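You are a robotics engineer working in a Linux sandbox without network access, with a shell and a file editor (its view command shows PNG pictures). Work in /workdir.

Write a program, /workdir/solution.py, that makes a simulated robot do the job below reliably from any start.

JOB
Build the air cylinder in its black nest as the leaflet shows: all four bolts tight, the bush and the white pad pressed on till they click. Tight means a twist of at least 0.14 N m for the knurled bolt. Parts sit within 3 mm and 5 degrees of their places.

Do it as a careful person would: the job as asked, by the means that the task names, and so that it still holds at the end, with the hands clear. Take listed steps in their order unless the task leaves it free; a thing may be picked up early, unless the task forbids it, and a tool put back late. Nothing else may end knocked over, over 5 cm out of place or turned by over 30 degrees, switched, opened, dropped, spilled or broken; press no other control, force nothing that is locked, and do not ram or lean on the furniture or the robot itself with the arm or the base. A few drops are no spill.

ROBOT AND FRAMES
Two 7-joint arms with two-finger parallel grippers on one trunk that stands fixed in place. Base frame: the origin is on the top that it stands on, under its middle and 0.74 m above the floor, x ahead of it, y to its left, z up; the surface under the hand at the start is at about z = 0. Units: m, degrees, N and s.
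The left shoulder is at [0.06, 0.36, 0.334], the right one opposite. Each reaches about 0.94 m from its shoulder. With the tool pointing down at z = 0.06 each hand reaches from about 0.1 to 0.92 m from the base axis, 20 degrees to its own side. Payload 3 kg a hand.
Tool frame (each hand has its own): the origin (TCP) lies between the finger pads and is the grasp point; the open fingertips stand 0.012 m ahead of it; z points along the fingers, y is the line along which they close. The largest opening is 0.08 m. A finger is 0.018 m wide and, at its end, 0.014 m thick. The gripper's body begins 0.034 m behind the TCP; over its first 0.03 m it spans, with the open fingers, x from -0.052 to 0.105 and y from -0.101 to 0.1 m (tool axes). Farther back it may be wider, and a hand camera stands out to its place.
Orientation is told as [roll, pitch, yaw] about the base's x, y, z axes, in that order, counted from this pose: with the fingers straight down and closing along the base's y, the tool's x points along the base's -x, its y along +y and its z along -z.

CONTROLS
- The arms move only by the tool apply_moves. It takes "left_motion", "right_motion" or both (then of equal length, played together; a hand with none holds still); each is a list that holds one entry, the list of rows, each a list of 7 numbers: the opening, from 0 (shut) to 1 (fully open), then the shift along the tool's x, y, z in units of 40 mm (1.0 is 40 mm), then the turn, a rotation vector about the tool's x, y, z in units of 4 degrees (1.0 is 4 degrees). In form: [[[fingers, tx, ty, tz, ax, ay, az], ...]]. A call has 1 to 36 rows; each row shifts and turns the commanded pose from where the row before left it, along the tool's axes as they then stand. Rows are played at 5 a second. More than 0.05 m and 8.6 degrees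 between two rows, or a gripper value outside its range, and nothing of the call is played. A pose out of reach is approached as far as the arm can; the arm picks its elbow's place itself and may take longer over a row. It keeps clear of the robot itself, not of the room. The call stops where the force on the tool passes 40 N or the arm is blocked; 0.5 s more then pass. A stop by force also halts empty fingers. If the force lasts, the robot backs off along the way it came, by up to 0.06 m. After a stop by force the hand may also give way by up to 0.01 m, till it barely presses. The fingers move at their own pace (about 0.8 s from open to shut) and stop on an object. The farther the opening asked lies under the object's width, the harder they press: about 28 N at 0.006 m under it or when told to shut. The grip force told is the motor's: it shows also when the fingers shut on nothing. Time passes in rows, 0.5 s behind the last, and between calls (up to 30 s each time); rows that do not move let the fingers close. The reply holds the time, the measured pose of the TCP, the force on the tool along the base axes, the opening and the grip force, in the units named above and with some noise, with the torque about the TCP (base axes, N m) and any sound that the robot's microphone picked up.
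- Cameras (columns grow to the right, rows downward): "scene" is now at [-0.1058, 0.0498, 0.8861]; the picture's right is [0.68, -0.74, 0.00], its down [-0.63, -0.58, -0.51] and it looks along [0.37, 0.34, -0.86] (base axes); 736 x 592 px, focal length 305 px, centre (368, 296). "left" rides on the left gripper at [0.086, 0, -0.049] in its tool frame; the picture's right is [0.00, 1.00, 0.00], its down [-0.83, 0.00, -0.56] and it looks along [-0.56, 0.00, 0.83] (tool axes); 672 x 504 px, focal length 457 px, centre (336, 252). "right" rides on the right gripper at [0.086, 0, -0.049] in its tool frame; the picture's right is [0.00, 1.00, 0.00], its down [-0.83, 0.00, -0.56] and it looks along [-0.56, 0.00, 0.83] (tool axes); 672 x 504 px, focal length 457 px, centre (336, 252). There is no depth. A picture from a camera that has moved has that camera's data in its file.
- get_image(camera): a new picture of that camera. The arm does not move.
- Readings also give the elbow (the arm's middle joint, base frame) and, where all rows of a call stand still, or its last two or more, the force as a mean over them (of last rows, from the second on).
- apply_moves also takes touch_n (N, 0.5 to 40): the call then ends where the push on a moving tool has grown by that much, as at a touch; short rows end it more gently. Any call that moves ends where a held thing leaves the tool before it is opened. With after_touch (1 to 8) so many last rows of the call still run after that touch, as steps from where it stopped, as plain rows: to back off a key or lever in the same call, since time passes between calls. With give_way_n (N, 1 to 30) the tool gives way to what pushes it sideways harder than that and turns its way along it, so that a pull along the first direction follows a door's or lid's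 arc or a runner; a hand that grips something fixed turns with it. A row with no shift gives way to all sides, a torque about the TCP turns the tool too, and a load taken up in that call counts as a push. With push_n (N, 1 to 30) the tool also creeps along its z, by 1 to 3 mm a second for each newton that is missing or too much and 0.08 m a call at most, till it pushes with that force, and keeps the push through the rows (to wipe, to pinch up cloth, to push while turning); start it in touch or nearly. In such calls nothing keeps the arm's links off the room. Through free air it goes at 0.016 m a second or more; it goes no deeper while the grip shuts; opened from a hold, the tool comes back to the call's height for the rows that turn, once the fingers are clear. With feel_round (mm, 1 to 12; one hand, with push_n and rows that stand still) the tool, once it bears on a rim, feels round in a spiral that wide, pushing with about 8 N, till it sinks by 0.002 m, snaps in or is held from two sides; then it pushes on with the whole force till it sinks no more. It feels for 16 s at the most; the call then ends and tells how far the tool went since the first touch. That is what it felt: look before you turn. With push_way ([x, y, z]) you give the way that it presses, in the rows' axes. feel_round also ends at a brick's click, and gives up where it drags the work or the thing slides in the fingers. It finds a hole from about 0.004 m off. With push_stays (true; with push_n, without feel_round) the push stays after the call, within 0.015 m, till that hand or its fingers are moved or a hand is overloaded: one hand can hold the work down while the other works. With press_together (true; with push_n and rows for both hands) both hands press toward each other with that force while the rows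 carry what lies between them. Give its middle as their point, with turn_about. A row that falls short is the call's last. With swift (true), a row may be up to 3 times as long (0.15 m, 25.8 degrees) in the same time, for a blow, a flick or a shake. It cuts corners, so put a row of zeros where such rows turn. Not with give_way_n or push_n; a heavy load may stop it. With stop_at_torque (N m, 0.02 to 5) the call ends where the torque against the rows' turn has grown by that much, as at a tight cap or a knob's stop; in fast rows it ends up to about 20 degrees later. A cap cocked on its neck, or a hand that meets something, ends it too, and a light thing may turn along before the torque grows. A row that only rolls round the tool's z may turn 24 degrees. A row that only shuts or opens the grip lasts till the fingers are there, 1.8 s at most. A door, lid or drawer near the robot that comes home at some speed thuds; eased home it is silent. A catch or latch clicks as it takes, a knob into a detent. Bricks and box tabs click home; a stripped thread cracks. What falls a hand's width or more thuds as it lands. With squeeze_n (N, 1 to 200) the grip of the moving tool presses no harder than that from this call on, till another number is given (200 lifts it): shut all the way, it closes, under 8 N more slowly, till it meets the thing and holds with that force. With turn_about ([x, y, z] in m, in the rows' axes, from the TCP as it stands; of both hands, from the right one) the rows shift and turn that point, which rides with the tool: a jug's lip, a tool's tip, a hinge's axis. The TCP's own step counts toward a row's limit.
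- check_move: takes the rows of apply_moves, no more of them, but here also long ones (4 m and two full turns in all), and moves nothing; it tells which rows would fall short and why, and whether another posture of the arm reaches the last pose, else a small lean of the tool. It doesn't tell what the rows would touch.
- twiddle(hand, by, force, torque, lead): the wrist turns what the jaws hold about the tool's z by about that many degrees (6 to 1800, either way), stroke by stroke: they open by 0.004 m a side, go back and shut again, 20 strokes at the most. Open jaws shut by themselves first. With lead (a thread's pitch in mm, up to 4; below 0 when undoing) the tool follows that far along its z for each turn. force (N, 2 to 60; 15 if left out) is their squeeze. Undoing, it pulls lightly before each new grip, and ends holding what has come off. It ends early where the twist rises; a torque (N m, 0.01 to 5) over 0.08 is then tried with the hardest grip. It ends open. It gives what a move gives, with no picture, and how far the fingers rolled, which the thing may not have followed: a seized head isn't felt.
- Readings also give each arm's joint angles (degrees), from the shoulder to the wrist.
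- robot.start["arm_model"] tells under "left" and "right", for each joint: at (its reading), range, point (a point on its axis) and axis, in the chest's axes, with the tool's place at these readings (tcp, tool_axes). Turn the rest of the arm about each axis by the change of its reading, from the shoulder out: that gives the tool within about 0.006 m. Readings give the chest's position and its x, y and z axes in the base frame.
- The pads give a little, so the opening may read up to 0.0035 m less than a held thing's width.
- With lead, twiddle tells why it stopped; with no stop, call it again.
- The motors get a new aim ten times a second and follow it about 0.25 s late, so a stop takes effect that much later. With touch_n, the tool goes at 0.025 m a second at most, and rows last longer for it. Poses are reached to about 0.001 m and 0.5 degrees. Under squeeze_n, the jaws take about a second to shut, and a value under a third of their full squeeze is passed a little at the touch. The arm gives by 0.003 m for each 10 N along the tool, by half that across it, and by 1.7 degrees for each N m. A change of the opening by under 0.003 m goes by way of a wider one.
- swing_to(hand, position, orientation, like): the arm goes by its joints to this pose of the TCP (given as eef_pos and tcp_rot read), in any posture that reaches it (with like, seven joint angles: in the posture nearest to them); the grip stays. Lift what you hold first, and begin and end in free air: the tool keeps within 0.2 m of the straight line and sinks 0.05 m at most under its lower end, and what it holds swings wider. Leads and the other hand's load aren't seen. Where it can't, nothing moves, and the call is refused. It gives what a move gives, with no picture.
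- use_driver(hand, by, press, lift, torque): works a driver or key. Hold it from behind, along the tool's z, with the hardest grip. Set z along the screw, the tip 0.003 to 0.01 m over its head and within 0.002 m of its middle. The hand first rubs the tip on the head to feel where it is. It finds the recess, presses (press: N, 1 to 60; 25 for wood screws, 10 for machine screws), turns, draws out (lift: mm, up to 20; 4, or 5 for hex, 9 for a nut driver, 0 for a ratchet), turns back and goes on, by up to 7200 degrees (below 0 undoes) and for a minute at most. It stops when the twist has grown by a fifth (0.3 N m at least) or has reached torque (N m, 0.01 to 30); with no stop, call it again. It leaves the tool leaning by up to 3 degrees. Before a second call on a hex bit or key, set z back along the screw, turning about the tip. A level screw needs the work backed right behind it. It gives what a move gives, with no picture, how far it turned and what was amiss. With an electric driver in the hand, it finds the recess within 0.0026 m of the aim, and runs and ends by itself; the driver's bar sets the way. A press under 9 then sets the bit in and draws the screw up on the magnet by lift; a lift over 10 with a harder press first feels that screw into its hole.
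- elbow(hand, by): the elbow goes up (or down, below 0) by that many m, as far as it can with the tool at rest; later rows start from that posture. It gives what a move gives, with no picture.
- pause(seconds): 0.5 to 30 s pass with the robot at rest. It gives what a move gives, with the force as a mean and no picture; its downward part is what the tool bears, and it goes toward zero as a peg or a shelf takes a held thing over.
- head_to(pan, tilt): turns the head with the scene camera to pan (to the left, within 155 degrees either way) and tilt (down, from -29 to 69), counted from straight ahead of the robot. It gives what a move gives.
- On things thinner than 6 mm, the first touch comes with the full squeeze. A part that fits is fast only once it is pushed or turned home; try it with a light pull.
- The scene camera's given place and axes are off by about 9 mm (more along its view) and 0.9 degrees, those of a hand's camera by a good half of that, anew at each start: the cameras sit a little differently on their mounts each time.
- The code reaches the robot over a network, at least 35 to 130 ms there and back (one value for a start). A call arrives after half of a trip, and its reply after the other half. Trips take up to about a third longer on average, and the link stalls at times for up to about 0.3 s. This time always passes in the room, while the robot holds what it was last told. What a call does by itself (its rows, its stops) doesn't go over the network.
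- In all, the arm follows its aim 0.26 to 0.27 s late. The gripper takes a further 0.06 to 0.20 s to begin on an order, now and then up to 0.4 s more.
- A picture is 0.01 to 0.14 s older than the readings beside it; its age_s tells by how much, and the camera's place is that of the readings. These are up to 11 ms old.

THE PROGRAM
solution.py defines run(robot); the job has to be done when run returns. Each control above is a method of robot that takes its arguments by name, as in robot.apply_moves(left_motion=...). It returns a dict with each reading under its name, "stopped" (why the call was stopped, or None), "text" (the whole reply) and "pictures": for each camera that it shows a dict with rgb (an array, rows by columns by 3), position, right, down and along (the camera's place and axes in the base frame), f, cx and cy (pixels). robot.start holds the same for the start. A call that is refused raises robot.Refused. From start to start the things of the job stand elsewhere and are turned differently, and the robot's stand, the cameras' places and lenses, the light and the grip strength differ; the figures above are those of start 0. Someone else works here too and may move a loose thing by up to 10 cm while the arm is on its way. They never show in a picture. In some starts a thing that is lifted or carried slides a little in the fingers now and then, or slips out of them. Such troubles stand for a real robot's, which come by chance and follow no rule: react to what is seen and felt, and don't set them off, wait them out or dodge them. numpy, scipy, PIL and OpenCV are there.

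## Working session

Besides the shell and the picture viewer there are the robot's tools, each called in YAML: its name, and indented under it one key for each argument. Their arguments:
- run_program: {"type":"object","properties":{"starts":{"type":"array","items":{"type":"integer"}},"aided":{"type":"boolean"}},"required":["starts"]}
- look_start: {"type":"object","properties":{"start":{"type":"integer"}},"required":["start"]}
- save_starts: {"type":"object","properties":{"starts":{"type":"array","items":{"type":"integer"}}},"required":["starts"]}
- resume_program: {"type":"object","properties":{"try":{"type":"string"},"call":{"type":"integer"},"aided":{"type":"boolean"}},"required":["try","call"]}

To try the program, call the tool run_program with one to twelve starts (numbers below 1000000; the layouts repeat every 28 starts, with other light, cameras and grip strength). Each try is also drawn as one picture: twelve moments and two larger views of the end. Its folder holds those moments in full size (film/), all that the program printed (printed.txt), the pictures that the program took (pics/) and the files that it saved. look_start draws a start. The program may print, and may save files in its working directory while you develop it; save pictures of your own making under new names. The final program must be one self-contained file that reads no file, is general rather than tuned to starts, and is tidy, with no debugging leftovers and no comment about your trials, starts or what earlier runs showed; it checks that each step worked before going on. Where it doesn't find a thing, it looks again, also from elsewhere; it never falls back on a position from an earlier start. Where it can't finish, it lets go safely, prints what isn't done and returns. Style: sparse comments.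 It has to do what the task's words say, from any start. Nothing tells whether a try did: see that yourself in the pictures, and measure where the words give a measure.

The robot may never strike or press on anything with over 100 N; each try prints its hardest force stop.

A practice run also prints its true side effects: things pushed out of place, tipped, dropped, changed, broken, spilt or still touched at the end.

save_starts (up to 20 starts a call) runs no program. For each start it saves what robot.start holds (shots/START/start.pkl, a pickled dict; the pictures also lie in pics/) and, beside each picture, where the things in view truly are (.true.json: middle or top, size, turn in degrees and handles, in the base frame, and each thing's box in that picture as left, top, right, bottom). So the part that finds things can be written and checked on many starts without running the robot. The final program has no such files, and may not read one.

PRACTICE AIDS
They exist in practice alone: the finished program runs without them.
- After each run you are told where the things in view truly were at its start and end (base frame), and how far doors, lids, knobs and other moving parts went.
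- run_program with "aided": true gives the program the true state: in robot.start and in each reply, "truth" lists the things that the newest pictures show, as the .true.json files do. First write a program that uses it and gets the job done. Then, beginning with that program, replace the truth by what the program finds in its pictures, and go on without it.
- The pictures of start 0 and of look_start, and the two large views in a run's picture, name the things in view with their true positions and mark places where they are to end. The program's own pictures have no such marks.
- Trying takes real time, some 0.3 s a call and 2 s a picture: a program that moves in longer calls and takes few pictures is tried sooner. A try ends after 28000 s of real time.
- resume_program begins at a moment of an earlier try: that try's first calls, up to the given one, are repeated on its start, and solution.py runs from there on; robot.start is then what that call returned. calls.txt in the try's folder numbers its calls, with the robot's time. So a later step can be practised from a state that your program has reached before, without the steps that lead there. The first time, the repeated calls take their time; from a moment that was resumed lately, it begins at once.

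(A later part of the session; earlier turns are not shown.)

View /tmp/a.png

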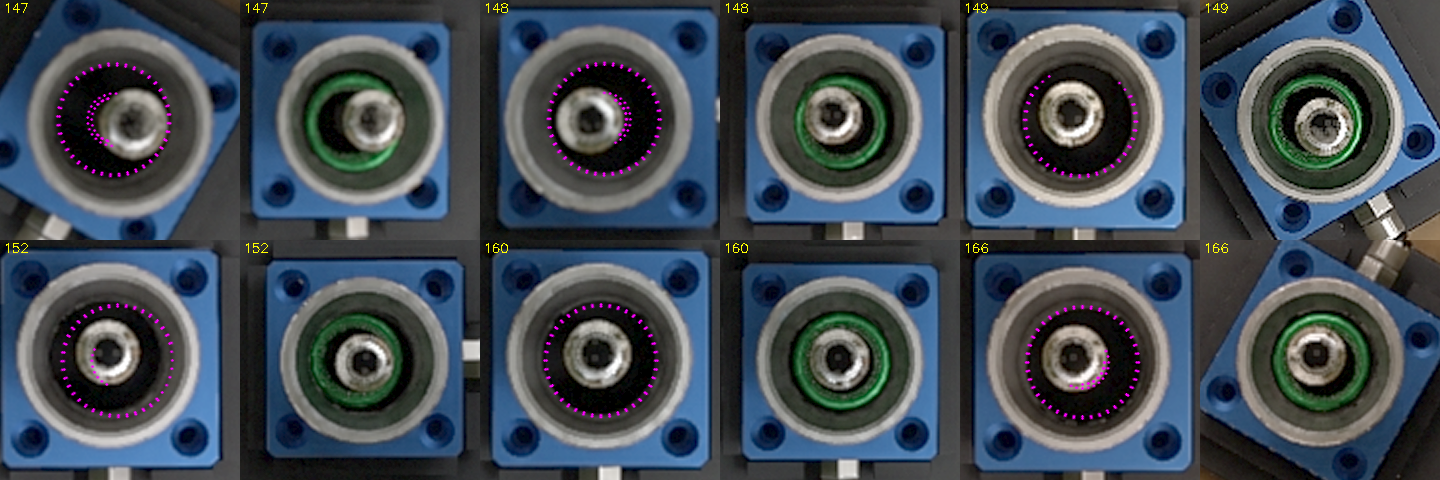

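```bash
cd /workdir; wc -l src/*.py; cat src/00_head.py src/10_kin.py src/20_room.py
```

```text
   70 src/00_head.py
  117 src/10_kin.py
  136 src/20_room.py
  218 src/30_shapes.py
  269 src/40_view.py
  130 src/50_find.py
  290 src/60_plan.py
  162 src/70_arm.py
  567 src/80_job.py
 1959 total
"""Builds the air cylinder in its nest, in the leaflet's order.

Lengths are in metres and angles in degrees, in the robot's base frame unless said otherwise.
"""
import itertools
from contextlib import suppress
from dataclasses import dataclass, replace
from functools import cache, cached_property, partial

import cv2
import numpy as np
from scipy import ndimage
from scipy.spatial.transform import Rotation

MM = 0.001
UP = np.array([0.0, 0.0, 1.0])
HANDS = ("left", "right")


class Trouble(Exception):
    """A step did not work."""


class Dropped(Trouble):
    """The hand has lost its part."""


def vec(*values):
    return np.hstack(values).astype(float)


def norm(v, axis=-1):
    return np.linalg.norm(v, axis=axis)


def unit(v):
    return v / np.maximum(norm(v)[..., None], 1e-12)


def wrap(angle, period=360.0):
    return (angle + period / 2) % period - period / 2


def rz(angle):
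    a = np.radians(angle)
    c, s, o = np.cos(a), np.sin(a), np.zeros_like(a)
    return np.stack([c, -s, o, s, c, o, o, o, o + 1], -1).reshape(np.shape(a) + (3, 3))


def ry(angle):
    a = np.radians(angle)
    c, s, o = np.cos(a), np.sin(a), np.zeros_like(a)
    return np.stack([c, o, s, o, o + 1, o, -s, o, c], -1).reshape(np.shape(a) + (3, 3))


def turned(rotvec):
    return Rotation.from_rotvec(rotvec, degrees=True).as_matrix()


def turn_of(R):
    return Rotation.from_matrix(R).as_rotvec(degrees=True)


DOWN = np.diag([-1.0, 1.0, -1.0])


def tool_axes(yaw, pitch=0.0):
    return rz(yaw) @ ry(pitch) @ DOWN


# ---------------------------------------------------------------- the arms' geometry
# The left arm is the mirror image of the right one.

SIDE = {"left": vec(1, -1, 1), "right": vec(1, 1, 1)}
SENSE = {"left": vec(-1, 1, -1, 1, -1, 1, -1), "right": np.ones(7)}
SHOULDER = vec(0.06, -0.36, 0.334)
UPPER_ARM, FOREARM, WRIST = vec(0.0825, 0, 0.316), vec(-0.0825, 0, 0.384), vec(-0.088, 0, 0.207)
Q_MIN, Q_MAX = vec(-164, -99, -164, 6, -164, -33, -209), vec(164, 99, 164, 174, 164, 179, 119)
CAMERA_AT, CAMERA_AXES = vec(0.086, 0, -0.049), ry(-34.09) @ rz(90.0)
TIP = 0.012
FULL_OPENING = 0.08

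# Balls that cover the links: link, centre and radius in mm.
LINK_BALLS = np.array([
    [0, 0, 0, -300, 80], [0, -70, 0, -300, 85], [0, 0, 0, -235, 68],
    [1, 0, 0, -180, 60], [1, 0, -5, -130, 60], [1, 0, -45, -70, 58], [1, 0, -30, 0, 60], [1, 0, -75, 0, 58],
    [2, 0, 75, 0, 58], [2, 0, 30, 0, 60], [2, 0, 45, 70, 58], [2, 0, 5, 130, 60], [2, 0, 0, 190, 60],
    [3, -70, 10, -75, 57], [3, -35, 45, -35, 53], [3, 0, 20, 0, 56], [3, 0, 60, 0, 55],
    [4, 0, -20, 0, 56], [4, 0, -60, 0, 55], [4, -35, -45, 35, 53], [4, -70, -10, 75, 57], [4, -82, 0, 120, 60],
    [5, 0, 0, -220, 58], [5, 0, 40, -180, 48], [5, 0, 75, -140, 32], [5, 0, 88, -100, 32], [5, 0, 92, -60, 36],
    [5, 0, 82, 0, 51], [5, 0, 40, 0, 52],
    [6, 0, 0, 0, 52], [6, -45, 0, 0, 48], [6, -88, 0, -38, 48], [6, -88, 0, 15, 48], [6, -88, 0, 70, 48],
], float)
BALL_LINK, BALL_AT, BALL_R = LINK_BALLS[:, 0].astype(int), LINK_BALLS[:, 1:4] * MM, LINK_BALLS[:, 4] * MM

# Balls that cover the gripper's body and its camera, in the tool frame.
PALM = MM * np.array(
    [[0, y, -66, 32] for y in np.linspace(-72, 72, 7)] + [[0, y, -92, 32] for y in np.linspace(-70, 70, 5)]
    + [[0, -60, -125, 30], [-27, 0, -60, 26], [60, 0, -105, 18], [85, 0, -88, 18], [92, 0, -62, 27]])


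def link_frames(hand, q):
    """Origins and axes of links 0 to 6 and of the tool, for one posture or many."""
    t = np.moveaxis(np.asarray(q, float) * SENSE[hand], -1, 0)
    axes = [rz(0 * t[0])]
    for turn, angle in zip((rz, ry, rz, ry, rz, ry, rz), t):
        axes.append(axes[-1] @ turn(angle))
    shoulder = axes[0] @ (SHOULDER * SIDE[hand])
    elbow = shoulder + axes[3] @ UPPER_ARM
    wrist = elbow + axes[4] @ FOREARM
    origins = [shoulder] * 3 + [elbow] * 2 + [wrist] * 2 + [wrist + axes[6] @ WRIST]
    return np.stack(origins, -2), np.stack(axes, -3)


def tool_pose(hand, q):
    origins, axes = link_frames(hand, q)
    return origins[..., 7, :], axes[..., 7, :, :]


def arm_balls(hand, q):
    """Centres of the link balls followed by the palm balls."""
    origins, axes = link_frames(hand, q)
    link = np.r_[BALL_LINK, [7] * len(PALM)]
    local = np.vstack([BALL_AT, PALM[:, :3]]) * SIDE[hand]
    return origins[..., link, :] + np.einsum("...kij,kj->...ki", axes[..., link, :, :], local)


ARM_R = np.r_[BALL_R, PALM[:, 3]]


@cache
def hand_balls(hand, opening):
    """A finer cover of the gripper in the tool frame: palm, its lower face, camera and fingers."""
    face = [[x, y, -39, 5] for x in np.linspace(-20, 20, 5) for y in np.linspace(-97, 97, 19)]
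    face += [[x, y, z, 5] for x, z in ((-34, -39), (-47, -39), (-47, -58)) for y in (-15, 0, 15)]
    camera = [[x, y, -42 - 0.67 * (102 - x), 5] for x in (70, 81, 92, 102) for y in (-17, -6, 6, 17)]
    fingers = [[x, side * (opening / MM / 2 + y), z, 3]
               for side in (1, -1) for x in (-6.5, 0, 6.5)
               for z, thick in ((9, 14), (2, 16), (-6, 19), (-14, 23), (-22, 26), (-30, 27))
               for y in (3, thick - 3)]
    return np.vstack([PALM * vec(SIDE[hand], 1), MM * np.array(face + camera + fingers)])


def postures(hand, p, R, step=2.0):
    """All postures that put the tool at a pose, sampled over the last joint."""
    last = np.arange(Q_MIN[6], Q_MAX[6], step)
    t7, branch = np.tile(last * SENSE[hand][6], 2), np.repeat([1, -1], len(last))
    R6 = R @ rz(-t7)
    reach = p - R6 @ WRIST - SHOULDER * SIDE[hand]
    a, b = norm(UPPER_ARM), norm(FOREARM)
    with np.errstate(invalid="ignore"):
        t4 = np.degrees(np.arccos((norm(reach) ** 2 - a * a - b * b) / (2 * a * b))
                        + np.arctan2(UPPER_ARM[0], UPPER_ARM[2]) - np.arctan2(FOREARM[0], FOREARM[2]))
        v4, v6 = ry(-t4) @ UPPER_ARM + FOREARM, np.einsum("nji,nj->ni", R6, reach)
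        t6 = np.degrees(branch * np.arccos(v4[:, 2] / np.hypot(v6[:, 0], v6[:, 2]))
                        - np.arctan2(v6[:, 0], v6[:, 2]))
        t6 = wrap(t6 - 90) + 90
        v5 = np.einsum("nij,nj->ni", ry(t6), v6)
        t5 = wrap(np.degrees(np.arctan2(v4[:, 1], v4[:, 0]) - np.arctan2(v5[:, 1], v5[:, 0])))
    R3 = R6 @ ry(-t6) @ rz(-t5) @ ry(-t4)
    found = []
    for s in (1, -1):
        t1, t3 = np.arctan2(s * R3[:, 1, 2], s * R3[:, 0, 2]), np.arctan2(s * R3[:, 2, 1], -s * R3[:, 2, 0])
        t2 = s * np.arccos(np.clip(R3[:, 2, 2], -1, 1))
        found.append(np.stack([*np.degrees([t1, t2, t3]), t4, t5, t6, t7], 1) * SENSE[hand])
    q = np.concatenate(found)
    return q[joint_room(q) >= 0]


def joint_room(q):
    return np.minimum(q - Q_MIN, Q_MAX - q).min(-1)


def jacobian(hand, q):
    origins, axes = link_frames(hand, q)
    spin = np.stack([axes[..., k + 1, :, 2 - k % 2] for k in range(7)], -2) * SENSE[hand][:, None]
    shift = np.cross(spin, origins[..., 7:, :] - origins[..., 1:, :])
    return np.swapaxes(np.concatenate([shift, spin], -1), -1, -2)


def own_gap(balls):
    """Least gap between the parts of one arm that can meet."""
    link = np.r_[BALL_LINK, [7] * len(PALM)]
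    i, j = np.nonzero((link[:, None] <= 2) & (link >= 5) | (link[:, None] == 5) & (link == 7))
    return (norm(balls[..., i, :] - balls[..., j, :]) - ARM_R[i] - ARM_R[j]).min(-1)


# ---------------------------------------------------------------- obstacles and paths

ARM_GAP = 0.012
OWN_GAP = 0.02
WALL_TRIM = 0.05
LEAFLET_WIDTH, LEAFLET_DEPTH, LEAFLET_HEIGHT, LEAFLET_LEAN = 0.42, 0.19, 0.27, 0.575
MAST = np.array([[-0.03 - 0.09 * z, 0.02 * z, z, 0.09 if z > 0.7 else 0.06] for z in np.linspace(0, 0.95, 16)])
FIELD_FROM, FIELD_TO, VOXEL = vec(-0.1, -0.8, 0), vec(0.8, 1.0, 0.5), 0.01
PARKED = vec(0, -50, 0, 100, 0, 110, 0)


def block(xy, top, half=(0, 0), radius=0.0, yaw=0.0):
    """An upright obstacle whose outline is a rectangle grown by a radius."""
    return vec(xy[:2], yaw, half, radius, top)


ARM_FEET = [block(SHOULDER * SIDE[hand] - vec(0.04, 0, 0), 0.1, (0.045, 0.01), 0.085) for hand in HANDS]
# The robot does not let its hands into these.
FOOT_ZONES = [block(vec(0.066, -0.354, 0) * SIDE[hand], 0.155, radius=0.0955) for hand in HANDS]


def block_gaps(blocks, points):
    """Distances from points to each block, along a new last axis."""
    x, y, yaw, hx, hy, radius, top = np.reshape(blocks, (-1, 7)).T
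    dx, dy = points[..., 0, None] - x, points[..., 1, None] - y
    c, s = np.cos(np.radians(yaw)), np.sin(np.radians(yaw))
    u, v = np.abs(dx * c + dy * s) - hx, np.abs(dy * c - dx * s) - hy
    aside = np.hypot(np.maximum(u, 0), np.maximum(v, 0)) + np.minimum(np.maximum(u, v), 0) - radius
    above = points[..., 2, None] - top
    return np.hypot(np.maximum(aside, 0), np.maximum(above, 0)) + np.minimum(np.maximum(aside, above), 0)


@dataclass
class Room:
    """What an arm has to keep clear of. Clutter is a field of distances to all that has no model.
    Shunned postures are those that it has failed to reach or to work from."""
    left_wall: float
    front_wall: float
    leaflets: tuple = ()
    blocks: tuple = ()
    balls: tuple = tuple(MAST)
    clutter: np.ndarray = None
    shunned: tuple = ()

    def gap(self, centres, radii):
        x, y, z = np.moveaxis(centres, -1, 0)
        trim = WALL_TRIM * np.clip(-x / 0.05, 0, 1)
        gap = np.minimum(self.left_wall - trim - y, self.front_wall - x)
        for leaflet in self.leaflets:
            u, v, _ = np.moveaxis(leaflet.local(centres), -1, 0)
            face = (z * LEAFLET_LEAN - u - 4 * MM) / np.hypot(LEAFLET_LEAN, 1)
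            gap = np.minimum(gap, np.maximum(np.maximum(face, np.abs(v) - LEAFLET_WIDTH / 2), z - LEAFLET_HEIGHT))
        flat = centres.reshape(-1, 3)
        low, high = flat.min(0) - 0.15, flat.max(0) + 0.15
        balls = np.reshape(self.balls, (-1, 4))
        balls = balls[((balls[:, :3] + balls[:, 3:] > low) & (balls[:, :3] - balls[:, 3:] < high)).all(1)]
        if len(balls):
            square = (centres ** 2).sum(-1)[..., None] - 2 * centres @ balls[:, :3].T + (balls[:, :3] ** 2).sum(1)
            gap = np.minimum(gap, (np.sqrt(np.abs(square)) - balls[:, 3]).min(-1))
        if len(self.blocks):
            near = z - radii < np.reshape(self.blocks, (-1, 7))[:, 6].max() + 0.05
            gap[near] = np.minimum(gap[near], block_gaps(self.blocks, centres[near]).min(-1))
        if self.clutter is not None:
            cells = np.moveaxis((centres - FIELD_FROM) / VOXEL, -1, 0)
            gap = np.minimum(gap, ndimage.map_coordinates(self.clutter, cells, order=1, mode="nearest"))
        return (gap - radii).min(-1)

    def spare(self, hand, q):
        """Room that the arm's links have beyond the least allowed; negative where they lack it."""
        balls = arm_balls(hand, q)
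        moving = np.nonzero(BALL_LINK >= 2)[0]
        centres, radii = balls[..., moving, :], BALL_R[moving]
        outside = np.minimum(self.gap(centres, radii), (centres[..., 2] - radii).min(-1))
        return np.minimum(outside - ARM_GAP, own_gap(balls) - OWN_GAP)

    def dislike(self, q):
        return 8 * (np.abs(q[:, None] - np.reshape(self.shunned, (-1, 7))).max(-1) < 20).sum(-1)


def placed(balls, p, R):
    """Centres of tool-frame balls for one tool pose or many."""
    return p[..., None, :] + balls[:, :3] @ np.swapaxes(R, -1, -2)


def between(a, b, step):
    return np.linspace(a, b, int(np.abs(b - a).max() / step) + 2)


def find_path(hand, start, goal, spare, tries):
    """Postures from start to goal whose straight connections are clear: by one short detour, else by RRT-Connect."""
    ends = np.array([start, goal])
    lack = np.minimum(spare(ends), 0) - 0.001

    def clear_part(a, b):
        q = between(a, b, 2.0)
        excused = (lack * np.clip(1.5 - np.abs(q[:, None] - ends).max(-1) / 16, 0, 1)).min(1)
        bad = np.nonzero(spare(q) < excused)[0]
        return q if not len(bad) else q[:bad[0]]

    def joined(a, b):
        q = clear_part(a, b)
        return len(q) > 0 and np.allclose(q[-1], b)

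    def grow(tree, target):
        branch = min(tree, key=lambda nodes: norm(nodes[-1] - target))
        q = clear_part(branch[-1], target)
        if len(q) < 2:
            return None
        tree.append(branch + [q[-1] if np.allclose(q[-1], target) else q[len(q) * 3 // 4]])
        return tree[-1]

    if joined(start, goal):
        return [goal]
    random = np.random.default_rng()
    detours = np.linspace(start, goal, 600) + random.normal(0, random.uniform(3, 30, (600, 1)), (600, 7))
    detours = detours[(joint_room(detours) > 3) & (spare(detours) > 0)]
    lengths = norm(detours - start) + norm(detours - goal) + 200 * tool_pose(hand, detours)[0][:, 2]
    for detour in detours[np.argsort(lengths)[:80]]:
        if joined(start, detour) and joined(detour, goal):
            return [detour, goal]
    trees = [[[start]], [[goal]]]
    for k in range(tries):
        around = start + (goal - start) * random.uniform()
        target = np.clip(around + random.normal(0, 10 + 3 * np.sqrt(k), 7), Q_MIN + 3, Q_MAX - 3)
        first = grow(trees[k % 2], target)
        second = first and grow(trees[1 - k % 2], first[-1])
        if second and np.allclose(first[-1], second[-1]):
            nodes = (first + second[-2::-1])[::-1 if k % 2 else 1]
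            path, at = [], 0
            while at < len(nodes) - 1:
                at = next(j for j in range(len(nodes) - 1, at, -1) if j == at + 1 or joined(nodes[at], nodes[j]))
                path.append(nodes[at])
            return path
    return None
```

```bash
cd /workdir; cat src/30_shapes.py src/40_view.py
```

```text
# ---------------------------------------------------------------- the things' shapes

CORNERS = np.array([[1, 1], [-1, -1], [1, -1], [-1, 1]])
BOLT_HOLES = 21.5 * CORNERS


@dataclass
class Solid:
    """A rectangle grown by a radius that changes with the height; a cylinder if the rectangle is a point."""
    radii: np.ndarray
    heights: np.ndarray
    at: np.ndarray
    half: np.ndarray

    def holds(self, points, skin):
        off = np.abs(points[..., :2] - self.at) - self.half
        aside = norm(np.maximum(off, 0)) + np.minimum(off.max(-1), 0)
        z = points[..., 2]
        return ((aside < np.interp(z, self.heights, self.radii) + skin)
                & (z > self.heights[0] - skin) & (z < self.heights[-1] + skin))

    def rims(self):
        """Points of the level edges, each followed by the edge's direction."""
        found = []
        for r, z in zip(self.radii, self.heights):
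            if not self.half.any():
                for a in np.linspace(0, 2 * np.pi, 4 * int(4 + r / MM / 2), endpoint=False):
                    found.append(vec(self.at + r * vec(np.cos(a), np.sin(a)), z, -np.sin(a), np.cos(a), 0))
                continue
            for out, side in itertools.product(np.eye(2), (1, -1)):
                along = out[::-1]
                for s in np.linspace(-0.9, 0.9, int(self.half @ along / MM / 2) + 2):
                    offset = side * out * (self.half + r) + s * along * self.half
                    found.append(vec(self.at + offset, z, along, 0))
        return found

    def flanks(self, eye):
        """The same for the upright edges, or for a round solid's outlines as seen from a point."""
        found = []
        to_eye = eye[:2] - self.at
        for k in np.nonzero((np.diff(self.heights) > 3 * MM) & (np.diff(self.radii) == 0))[0]:
            r, low, high = self.radii[k], *self.heights[k:k + 2]
            if self.half.any():
                feet = [corner * (self.half + r * out) for corner in CORNERS for out in np.eye(2) if r]
            else:
                angles = np.arctan2(to_eye[1], to_eye[0]) + vec(1, -1) * np.arccos(min(r / norm(to_eye), 1))
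                feet = [r * vec(np.cos(a), np.sin(a)) for a in angles if norm(to_eye) > 1.5 * r]
            for z in np.linspace(low, high, int(np.sqrt((high - low) / MM) * 2) + 3)[1:-1]:
                found += [(*(self.at + foot), z, 0, 0, 1) for foot in feet]
        return found


def solid(*profile, at=(0, 0), half=(0, 0)):
    """From (radius, height) pairs, going up, in mm."""
    return Solid(*np.transpose(profile) * MM, vec(at) * MM, vec(half) * MM)


class Shape:
    def __init__(self, bodies, hollows=(), rims=None):
        self.bodies, self.hollows = bodies, hollows
        self.height = max(s.heights[-1] for s in bodies)
        self.radius = max(norm(np.abs(s.at) + s.half) + s.radii.max() for s in bodies)
        self.is_square = bool(bodies[0].half.any())
        self.is_bored = any(s.heights[-1] == self.height for s in hollows)
        self.rims = np.array(rims or [row for s in (*bodies, *hollows) for row in s.rims()])

    def holds(self, points):
        inside = np.any([s.holds(points, -0.03 * MM) for s in self.bodies], 0)
        for s in self.hollows:
            inside[inside] = ~s.holds(points[inside], 0.03 * MM)
        return inside


SHAPES = {
    "nest": Shape([solid((0, 0), (0, 7.7), half=(47.8, 57.7)),
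                   *[solid((0, 8), (0, 18), at=at, half=half) for at, half in (
                       ((34.2, 0), (2.8, 29)), ((0, 34.2), (29, 2.8)), ((0, -34.2), (29, 2.8)),
                       ((-33.4, 20), (2, 9)), ((-33.4, -20), (2, 9)))]]),
    "rear head": Shape([solid((2, 0), (2, 24), half=(27, 27)), solid((0, 7), (0, 17), at=(-36.5, 0), half=(7.5, 5))],
                       [solid((13.3, 14.2), (13.3, 17.2), (14.1, 18), (19.3, 18), (19.3, 22.5), (20.8, 24)),
                        *[solid((3.1, 4), (3.1, 21.7), (5.4, 24), at=at) for at in BOLT_HOLES]]),
    "cushion ring": Shape([solid((12.1, 0), (13, 0.9), (13, 8.7), (12, 9.7))], [solid((4.95, 0), (4.95, 9.7))]),
    "barrel": Shape([solid((18.4, 0), (19, 0.6), (19, 69.4), (18.4, 70))],
                    [solid((17, 0), (16, 1), (16, 69), (17, 70))]),
    "piston": Shape([solid((13.6, 0), (15.5, 1.9), (15.5, 5.5), (15.5, 8.7), (15.5, 13.5), (5, 13.6), (5, 110.6),
                           (3.6, 112))]),
    "magnet ring": Shape([solid((13.3, 0), (13.9, 0.6), (13.9, 8.7), (13.4, 9.2))],
                         [solid((6.45, 0), (5.45, 1), (5.45, 8.2), (6.45, 9.2))]),
    "spring": Shape([solid((11, 2), (11, 38))]),
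    "front head": Shape([solid((2, 0), (2, 22), half=(27, 27))],
                        [solid((20.8, 0), (19.3, 1.5), (19.3, 6), (9.2, 6), (8.2, 7), (8.2, 21), (9.2, 22)),
                         *[solid((3.3, 0), (3.3, 20.9), (4.45, 22), at=at) for at in BOLT_HOLES]]),
    "bush": Shape([solid((6.8, 0), (8, 1.2), (8, 12.8), (12, 12.8), (12, 20.8), (11.6, 21.2))],
                  [solid((5.35, 0), (5.35, 20.8), (5.75, 21.2))]),
    "bolt": Shape([solid((2.2, 0), (2.9, 0.8), (2.9, 22), (2.9, 94), (5.75, 94), (5.75, 107), (8.85, 107.2),
                         (8.85, 121.1), (8, 122))]),
    "wiper ring": Shape([solid((9.5, 0), (10, 0.5), (10, 8.5), (9.5, 9))], [solid((6, 0), (6, 9))]),
    "pad": Shape([solid((10.4, 0), (11, 0.6), (11, 18.5), (8.5, 21))], [solid((6.2, 0), (5.2, 1), (5.2, 12))]),
    "bolt block": Shape([solid((0, 0), (0, 55), half=(85, 18))]),
    "leaflet": Shape([solid((0, 0), (0, 4), at=(4, 0), half=(4, LEAFLET_WIDTH / MM / 2))]),
    "pads": Shape([solid((0, 0), (0, 1))], rims=[
        *[vec(MM * vec(9, y, z), 0, 0, 1) for y in (-54.35, -49.4, 49.4, 54.35) for z in np.linspace(2, 7.5, 8)],
        *[vec(MM * vec(9, side * y, 9.75), 0, 1, 0) for side in (1, -1) for y in np.linspace(44, 52, 8)]]),
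}


@dataclass(eq=False)
class Thing:
    """A shape at a place: the middle of its foot, and its axes."""
    kind: str
    at: np.ndarray
    axes: np.ndarray

    @property
    def shape(self):
        return SHAPES[self.kind]

    @property
    def axis(self):
        return self.axes[:, 2]

    @property
    def middle(self):
        return self.at + self.axis * self.shape.height / 2

    @property
    def top(self):
        return self.at + self.axis * self.shape.height

    @property
    def yaw(self):
        return np.degrees(np.arctan2(-self.axes[0, 1], self.axes[1, 1]))

    @property
    def tilt(self):
        return round(np.degrees(np.arctan2(norm(self.axis[:2]), self.axis[2])), 3)

    @property
    def floor(self):
        return self.at[2] + (self.shape.rims[:, :3] @ self.axes[2]).min()

    @property
    def is_low(self):
        return self.shape.height < 0.03

    @property
    def symmetry(self):
        """The least turn about the vertical that leaves it as it is; 0 if any does."""
        return 360 if abs(self.axis[2]) < 0.99 else {"front head": 90}.get(self.kind, 360 * self.shape.is_square)

    @property
    def size(self):
        return np.hypot(self.shape.radius, self.shape.height / 2)

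    def local(self, points):
        return (points - self.at) @ self.axes

    def shifted(self, shift):
        return replace(self, at=self.at + shift)

    def moved(self, twist):
        """Shifted, and turned about its middle by a rotation vector."""
        turn = turned(twist[3:])
        return Thing(self.kind, self.middle + twist[:3] + turn @ (self.at - self.middle), turn @ self.axes)

    def blocks(self):
        if self.tilt > 8:
            top = max(self.at[2], self.top[2]) + self.shape.radius * norm(self.axis[:2])
            return [block(self.middle, top, (norm((self.middle - self.at)[:2]), 0), self.shape.radius, self.yaw)]
        return [block(self.at + self.axes @ vec(s.at, z), self.at[2] + z, s.half, r, self.yaw)
                for s in self.shape.bodies for k, (r, z) in enumerate(zip(s.radii, s.heights))
                if (s.radii[k + 1:] < r).all()]

    def balls(self):
        """Balls that cover it."""
        body = self.shape.bodies[0]
        if self.shape.is_square:
            points, radii = self.shape.rims[::3, :3], 5 * MM
        else:
            heights = np.linspace(0, self.shape.height, int(self.shape.height / 0.012) + 2)
            rings = np.interp(heights, body.heights, body.radii)[:, None, None] * rz(np.arange(0, 360, 45))[:, 0]
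            points, radii = (rings + heights[:, None, None] * UP).reshape(-1, 3), 2 * MM
        return np.c_[self.at + points @ self.axes.T, np.full(len(points), radii)]

    def carried(self, at, axes):
        """From a tool's frame into the base frame."""
        return Thing(self.kind, at + axes @ self.at, axes @ self.axes)

    def in_tool(self, at, axes):
        return Thing(self.kind, (self.at - at) @ axes, axes.T @ self.axes)

    def edges(self, eye):
        rows = np.vstack([self.shape.rims, *[row for s in self.shape.bodies for row in s.flanks(self.local(eye))]])
        return self.at + rows[:, :3] @ self.axes.T, rows[:, 3:] @ self.axes.T

    def hides(self, points, eye):
        ray, to_middle = unit(eye - points), self.middle - points
        nearest = (to_middle * ray).sum(-1)
        chord = np.sqrt(np.maximum(self.size ** 2 - (to_middle ** 2).sum(-1) + nearest ** 2, 0))
        first, last = np.maximum(nearest - chord, 0), nearest + chord
        hit = last > first
        if not hit.any():
            return hit
        along = first[hit, None] + (last - first)[hit, None] * np.linspace(0.02, 1, 48) ** 1.6
        hit[hit] = self.shape.holds(self.local(points[hit, None] + along[..., None] * ray[hit, None])).any(-1)
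        return hit


def standing(kind, xy, yaw=0.0, z=0.0):
    return Thing(kind, vec(xy[:2], z), rz(yaw))


def resting(kind, xy, yaw, tilt, floor=0.0):
    """Tipped over toward that yaw, with its middle over a place."""
    thing = Thing(kind, np.zeros(3), rz(yaw) @ ry(tilt))
    return replace(thing, at=vec(xy[:2] - thing.middle[:2], floor - thing.floor))


# ---------------------------------------------------------------- pictures

LENS_DOUBT = vec(4 * MM, 4 * MM, 7 * MM, 0.4, 0.4, 0.4)
FINGER = MM * np.array([[x, y, z] for x in (-11, 11) for y, z in ((-2, 13), (15, 13), (-2, -22), (29, -22))])
WOOD_TINT = vec(0.25, -0.44, 4.5)
COLOURS = {
    "wood": [((-0.1, 0.11), (-0.24, 0.17), (-1.3, 0.8)), ((0, 0.18), (-0.42, 0), (-1.4, -0.35))],
    "blue": ((-3, -0.55), (0.6, 3), (-3, 3)),
    "yellow": ((-0.15, 0.12), (-3, -0.55), (-1, 3)),
    "green": ((-3, -0.3), (-3, -0.04), (-1.6, 3)),
    "copper": ((0.05, 0.45), (-0.8, -0.2), (-1.6, 3)),
    "red": ((0.45, 3), (-0.1, 1), (-3, 3)),
    "light": ((-0.36, -0.13), (0.2, 0.6), (-0.45, 3)),
    "dark": ((-0.36, -0.09), (0.18, 0.65), (-4, -0.3)),
}


def grid(xs, ys, step, z=0.0):
    x, y = np.meshgrid(np.arange(*xs, step), np.arange(*ys, step), indexing="ij")
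    return np.stack([x, y, np.full_like(x, z)], -1)


class View:
    """A hand camera's picture. Its lens, shared by all that camera's views, holds the mount's error:
    a shift and a turn in the camera's axes."""

    def __init__(self, picture, lens, opening, balls):
        self.rgb = np.ascontiguousarray(picture["rgb"])
        self.tones = np.sqrt(np.float32(self.rgb) + 10)
        self.given_at = vec(picture["position"])
        self.given_axes = turned(turn_of(np.transpose([picture[k] for k in ("right", "down", "along")])))
        self.f, self.centre = picture["f"], vec(picture["cx"], picture["cy"]) - 0.5
        self.lens, self.opening, self.balls = lens, opening, balls
        self.tool = self.given_axes @ CAMERA_AXES.T
        self.tcp = self.given_at - self.tool @ CAMERA_AT

    @property
    def eye(self):
        return self.given_at + self.given_axes @ self.lens[:3]

    @property
    def axes(self):
        return self.given_axes @ turned(self.lens[3:])

    def project(self, points):
        seen = (points - self.eye) @ self.axes
        return seen[..., :2] / np.maximum(seen[..., 2:], MM) * self.f + self.centre

    def rays(self, pixels):
        axes = self.axes
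        return unit((pixels - self.centre) / self.f @ axes[:, :2].T + axes[:, 2])

    def sample(self, image, pixels, smooth=cv2.INTER_LINEAR):
        rows = np.float32(pixels).reshape(len(pixels), -1, 2)
        return cv2.remap(image, rows, None, smooth).reshape(pixels.shape[:-1] + image.shape[2:])

    def open_pixels(self, fingers=False):
        """Where the robot is not in the picture's way."""
        mask = np.zeros(self.rgb.shape[:2], np.uint8)
        mask[2:-2, 2:-2] = 1
        for side in () if fingers else (1, -1):
            corners = self.tcp + (FINGER + vec(0, self.opening / 2, 0)) * vec(1, side, 1) @ self.tool.T
            cv2.fillConvexPoly(mask, cv2.convexHull(np.int32(self.project(corners).round())), 0)
        eye, axes = self.eye, self.axes
        around = np.linspace(0, 2 * np.pi, 16)[:, None]
        for ball in self.balls[(self.balls[:, :3] - eye) @ axes[:, 2] > self.balls[:, 3]]:
            u = unit(np.cross(ball[:3] - eye, axes[:, 0]))
            v = unit(np.cross(ball[:3] - eye, u))
            outline = self.project(ball[:3] + ball[3] * (u * np.cos(around) + v * np.sin(around)))
            cv2.fillConvexPoly(mask, np.int32(np.clip(outline, -3e4, 3e4)), 0)
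        return mask

    def shows(self, points):
        return self.sample(self.open_pixels(), self.project(points), cv2.INTER_NEAREST) > 0

    @cached_property
    def tints(self):
        """Logarithms of red over green, blue over green and green, counted from the table's wood."""
        spots = grid((0.1, 0.42), (-0.55, 0.55), 0.005).reshape(-1, 3)
        logs = np.log(cv2.GaussianBlur(np.float32(self.rgb), (0, 0), 0.7) + 8)
        tints = logs[..., [0, 2, 1]] - logs[..., 1:2] * np.float32([1, 1, 0])
        seen = self.sample(tints, self.project(spots))[self.shows(spots)]
        seen = np.vstack([seen, tints[::40, ::40].reshape(-1, 3)])
        return tints - np.float32(np.median([WOOD_TINT, *seen[norm((seen - WOOD_TINT)[:, :2]) < 0.2]], 0))

    def colour(self, name):
        """How well each pixel has that colour, from 0 to 1."""
        shares = []
        for low, high in np.float32(COLOURS[name]).reshape(-1, 3, 2).swapaxes(1, 2):
            inside = np.minimum(self.tints - low, high - self.tints) / np.float32([0.05, 0.1, 0.3])
            shares.append(np.minimum(np.minimum(inside[..., 0], inside[..., 1]), inside[..., 2]))
        return np.clip(np.max(shares, 0) + 0.5, 0, 1)

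    @cached_property
    def coils(self):
        """The spring as a filled outline."""
        green = self.colour("green")
        count, labels = cv2.connectedComponents(cv2.dilate(np.uint8(green > 0.5), np.ones((5, 5))))
        filled = np.zeros(self.rgb.shape, np.float32)
        for k in range(1, count):
            cv2.fillConvexPoly(filled, cv2.convexHull(np.argwhere((labels == k) & (green > 0.5))[:, ::-1]), (3, 3, 3))
        return cv2.GaussianBlur(filled, (0, 0), 1)

    @cached_property
    def features(self):
        grey = np.uint8(255 * (cv2.cvtColor(self.rgb, cv2.COLOR_RGB2GRAY) / 255) ** 0.7)
        mask = cv2.erode(self.open_pixels(), np.ones((15, 15)))
        points, looks = cv2.SIFT_create(1200, enable_precise_upscale=True).detectAndCompute(grey, mask)
        return np.array([point.pt for point in points]), looks


# ---------------------------------------------------------------- fitting shapes to edges

PROBE = 0.5


class Edges:
    """The visible edge points of a thing in a view, with the picture's contrast across each of them."""

    def __init__(self, thing, view, others=(), reach=0.0):
        eye = view.eye
        points, directions = thing.edges(eye)
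        mask = view.open_pixels(fingers=thing.kind == "pads")
        keep = view.sample(mask, view.project(points), cv2.INTER_NEAREST) > 0
        for other in {thing, *others}:
            keep[keep] = ~other.hides(points[keep], eye)
        self.thing, self.view, self.points = thing, view, points[keep]
        self.pixels = view.project(self.points)
        along = unit(view.project(self.points + 0.1 * MM * directions[keep]) - self.pixels)
        self.across = along[:, ::-1] * (1, -1)
        self.count = int(reach * view.f / norm(thing.middle - eye) / PROBE) + 8
        self.contrast = np.zeros((len(self.points), 2 * self.count + 1))
        if len(self.points):
            steps = np.arange(-self.count, self.count + 1)[:, None] * PROBE
            line = self.pixels[:, None] + steps * self.across[:, None]
            image = view.coils if thing.kind == "spring" else view.tones
            colour = np.mean([view.sample(image, line + k * along[:, None]) for k in (-1.2, 0, 1.2)], 0)
            slope = norm(ndimage.gaussian_filter1d(colour, 0.6 / PROBE, axis=1, order=1)) / PROBE
            shown = ndimage.minimum_filter1d(view.sample(mask, line, cv2.INTER_NEAREST), 5, axis=1)
            self.contrast = shown * slope / (slope + 1.0)

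    def slopes(self, twists):
        """How far each point goes across its edge, in pixels, under each twist of the thing."""
        arms = self.points - self.thing.middle
        shifts = twists[:, None, :3] + np.cross(np.radians(twists[:, None, 3:]), arms)
        return ((self.view.project(self.points + 0.01 * shifts) - self.pixels) * self.across).sum(-1).T / 0.01

    def support(self, offsets):
        """Summed contrast for each column of offsets."""
        index = np.clip(np.round(offsets / PROBE).astype(int) + self.count, 0, 2 * self.count)
        return np.take_along_axis(self.contrast, index, 1).sum(0)

    def nearest(self, offsets, width):
        """The offset of the edge that the picture shows near each given one, and its weight."""
        left, here, right = self.contrast[:, :-2], self.contrast[:, 1:-1], self.contrast[:, 2:]
        bend = np.minimum(left - 2 * here + right, -1e-9)
        places = (np.arange(1 - self.count, self.count) + (left - right) / bend / 2) * PROBE
        weight = (here > left) * (here >= right) * here ** 2 / (1 + ((places - offsets[:, None]) / width) ** 2) ** 2
        best = np.arange(len(weight)), weight.argmax(1)
        return places[best], weight[best]


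def twists(shifts=(), turns=()):
    return np.array([vec(shift, 0, 0, 0) for shift in shifts] + [vec(0, 0, 0, turn) for turn in turns])


def level(shift, turn=0.0):
    """The ways in which a standing thing may be off."""
    return twists(shift * np.eye(3)[:2], [turn * UP] * bool(turn))


def fit(thing, views, doubts, others=(), searched=3):
    """The thing where its edges match the pictures best, and their mean contrast there.

    Doubts are twists that span how far it may be off; the first few are searched through."""
    spans = norm(doubts[:, :3]) + np.radians(norm(doubts[:, 3:])) * thing.size
    seen = [Edges(thing, view, others, norm(spans)) for view in views]
    seen = [edges for edges in seen if len(edges.points) > 8]
    if not seen:
        return thing, 0.0
    slopes = [edges.slopes(doubts) for edges in seen]
    pixels = np.percentile(np.abs(np.vstack(slopes)), 90, axis=0)[:searched]
    counts = np.ceil(pixels / max(0.7, (np.prod(2 * pixels + 1) / 15000) ** (1 / len(pixels)))).astype(int)
    axes = [np.linspace(-1, 1, 2 * n + 1) for n in counts] + [[0.0]] * (len(doubts) - len(counts))
    trials = np.reshape(np.meshgrid(*axes), (len(doubts), -1))
    x = trials[:, np.argmax(sum(edges.support(J @ trials) for edges, J in zip(seen, slopes)))]
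    for _ in range(2):
        guess = thing.moved(x @ doubts)
        seen = [Edges(guess, edges.view, others, 0) for edges in seen]
        slopes = [edges.slopes(doubts) for edges in seen]
        J, step = np.vstack(slopes), np.zeros(len(x))
        for width in (2.0, 1.5, 1.2, 1.0, 1.0):
            found, weight = np.hstack([edges.nearest(part @ step, width) for edges, part in zip(seen, slopes)])
            step = np.linalg.solve(J.T * weight @ J + np.eye(len(x)), J.T * weight @ found - x)
        x = x + step
    return thing.moved(x @ doubts), float(np.sqrt(weight).sum() / max(len(weight), 1))


def fit_held(held, view, others):
    """A held part as a view shows it. It counts as having slid only if that matches clearly better."""
    x, y, z = view.tool.T
    slack, lean = {"bolt": (1.3, 2.6), "piston": (0.4, 1.2)}.get(held.kind, (0.4, 0.4))
    fits = []
    for shift, turn, handicap in (slack * MM, lean, 0), (4 * MM, 5, 0.08), (9 * MM, 16, 0.14):
        doubts = twists([shift * x, shift * z, 0.4 * MM * y], [turn * y, lean * x, 0.4 * z])[[0, 3, 1, 4, 2, 5]]
        doubts[:, :3] += np.cross(np.radians(doubts[:, 3:]), held.middle - view.tcp)
        seen, contrast = fit(held, [view], doubts, others, searched=4)
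        fits.append((contrast - handicap * (2 if held.kind == "spring" else 1), seen))
    return max(fits, key=lambda pair: pair[0])[1]


# ---------------------------------------------------------------- calibrating the hand cameras

PAD_DOUBT = MM * np.array([[5], [6], [1.5]])


def pads_in(view):
    """The open fingers' tips and the light stripes beside their pads."""
    return Thing("pads", view.tcp, view.tool)


def matched_pixels(a, b):
    if min(len(a.features[0]), len(b.features[0])) < 2:
        return np.zeros((2, 0, 2))
    pairs = [(m.queryIdx, m.trainIdx) for m, second in cv2.BFMatcher().knnMatch(a.features[1], b.features[1], k=2)
             if m.distance < 0.75 * second.distance]
    i, j = np.reshape(pairs, (-1, 2)).astype(int).T
    return np.array([a.features[0][i], b.features[0][j]])


def ray_misses(a, b, pixels):
    base, first, second = unit(b.eye - a.eye), a.rays(pixels[0]), b.rays(pixels[1])
    across = np.cross(base, first), np.cross(base, second)
    return (across[0] * second).sum(1) / np.hypot(norm(across[0]), norm(across[1])) * a.f


def adjust(lenses, pairs, scales, marks=()):
    """One round of robust least squares on the lenses."""
    found = [edges.nearest(np.zeros(len(edges.points)), 2.0)[0] for edges in marks]

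    def errors(x):
        for lens, values in zip(lenses, x.reshape(-1, 6)):
            lens[:] = values * LENS_DOUBT
        return np.hstack([ray_misses(*pair) for pair in pairs] + [
            ((edges.view.project(edges.points) - edges.pixels) * edges.across).sum(1) - offsets
            for edges, offsets in zip(marks, found)])

    x = (np.array(lenses) / LENS_DOUBT).ravel()
    error, step = errors(x), np.zeros(len(x))
    J = np.transpose([errors(x + change / 100) - error for change in np.eye(len(x))]) * 100
    for scale in np.repeat(scales, 6):
        weight = 8 * scale ** 2 / (scale ** 2 + (error + J @ step) ** 2) ** 2
        step = -np.linalg.solve(J.T * weight @ J + np.eye(len(x)), J.T * weight @ error + x)
    errors(x + step)


def calibrate(views, lenses):
    """Sets the lenses so that rays to shared features meet and the pads show where they are."""
    pairs = [(a, b, matched_pixels(a, b)) for a, b in itertools.combinations(views, 2) if norm(a.eye - b.eye) > 0.02]
    adjust(lenses, pairs, (12, 6, 3, 1.5))
    adjust(lenses, pairs, (2, 1))
    for lens in lenses:
        lens[:3] += np.median([
            (view.tcp - fit(pads_in(view), [view], twists(PAD_DOUBT * view.given_axes.T))[0].at) @ view.given_axes
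            for view in views if view.lens is lens], 0)
    for _ in range(2):
        adjust(lenses, pairs, (2, 1), [Edges(pads_in(view), view) for view in views])
```

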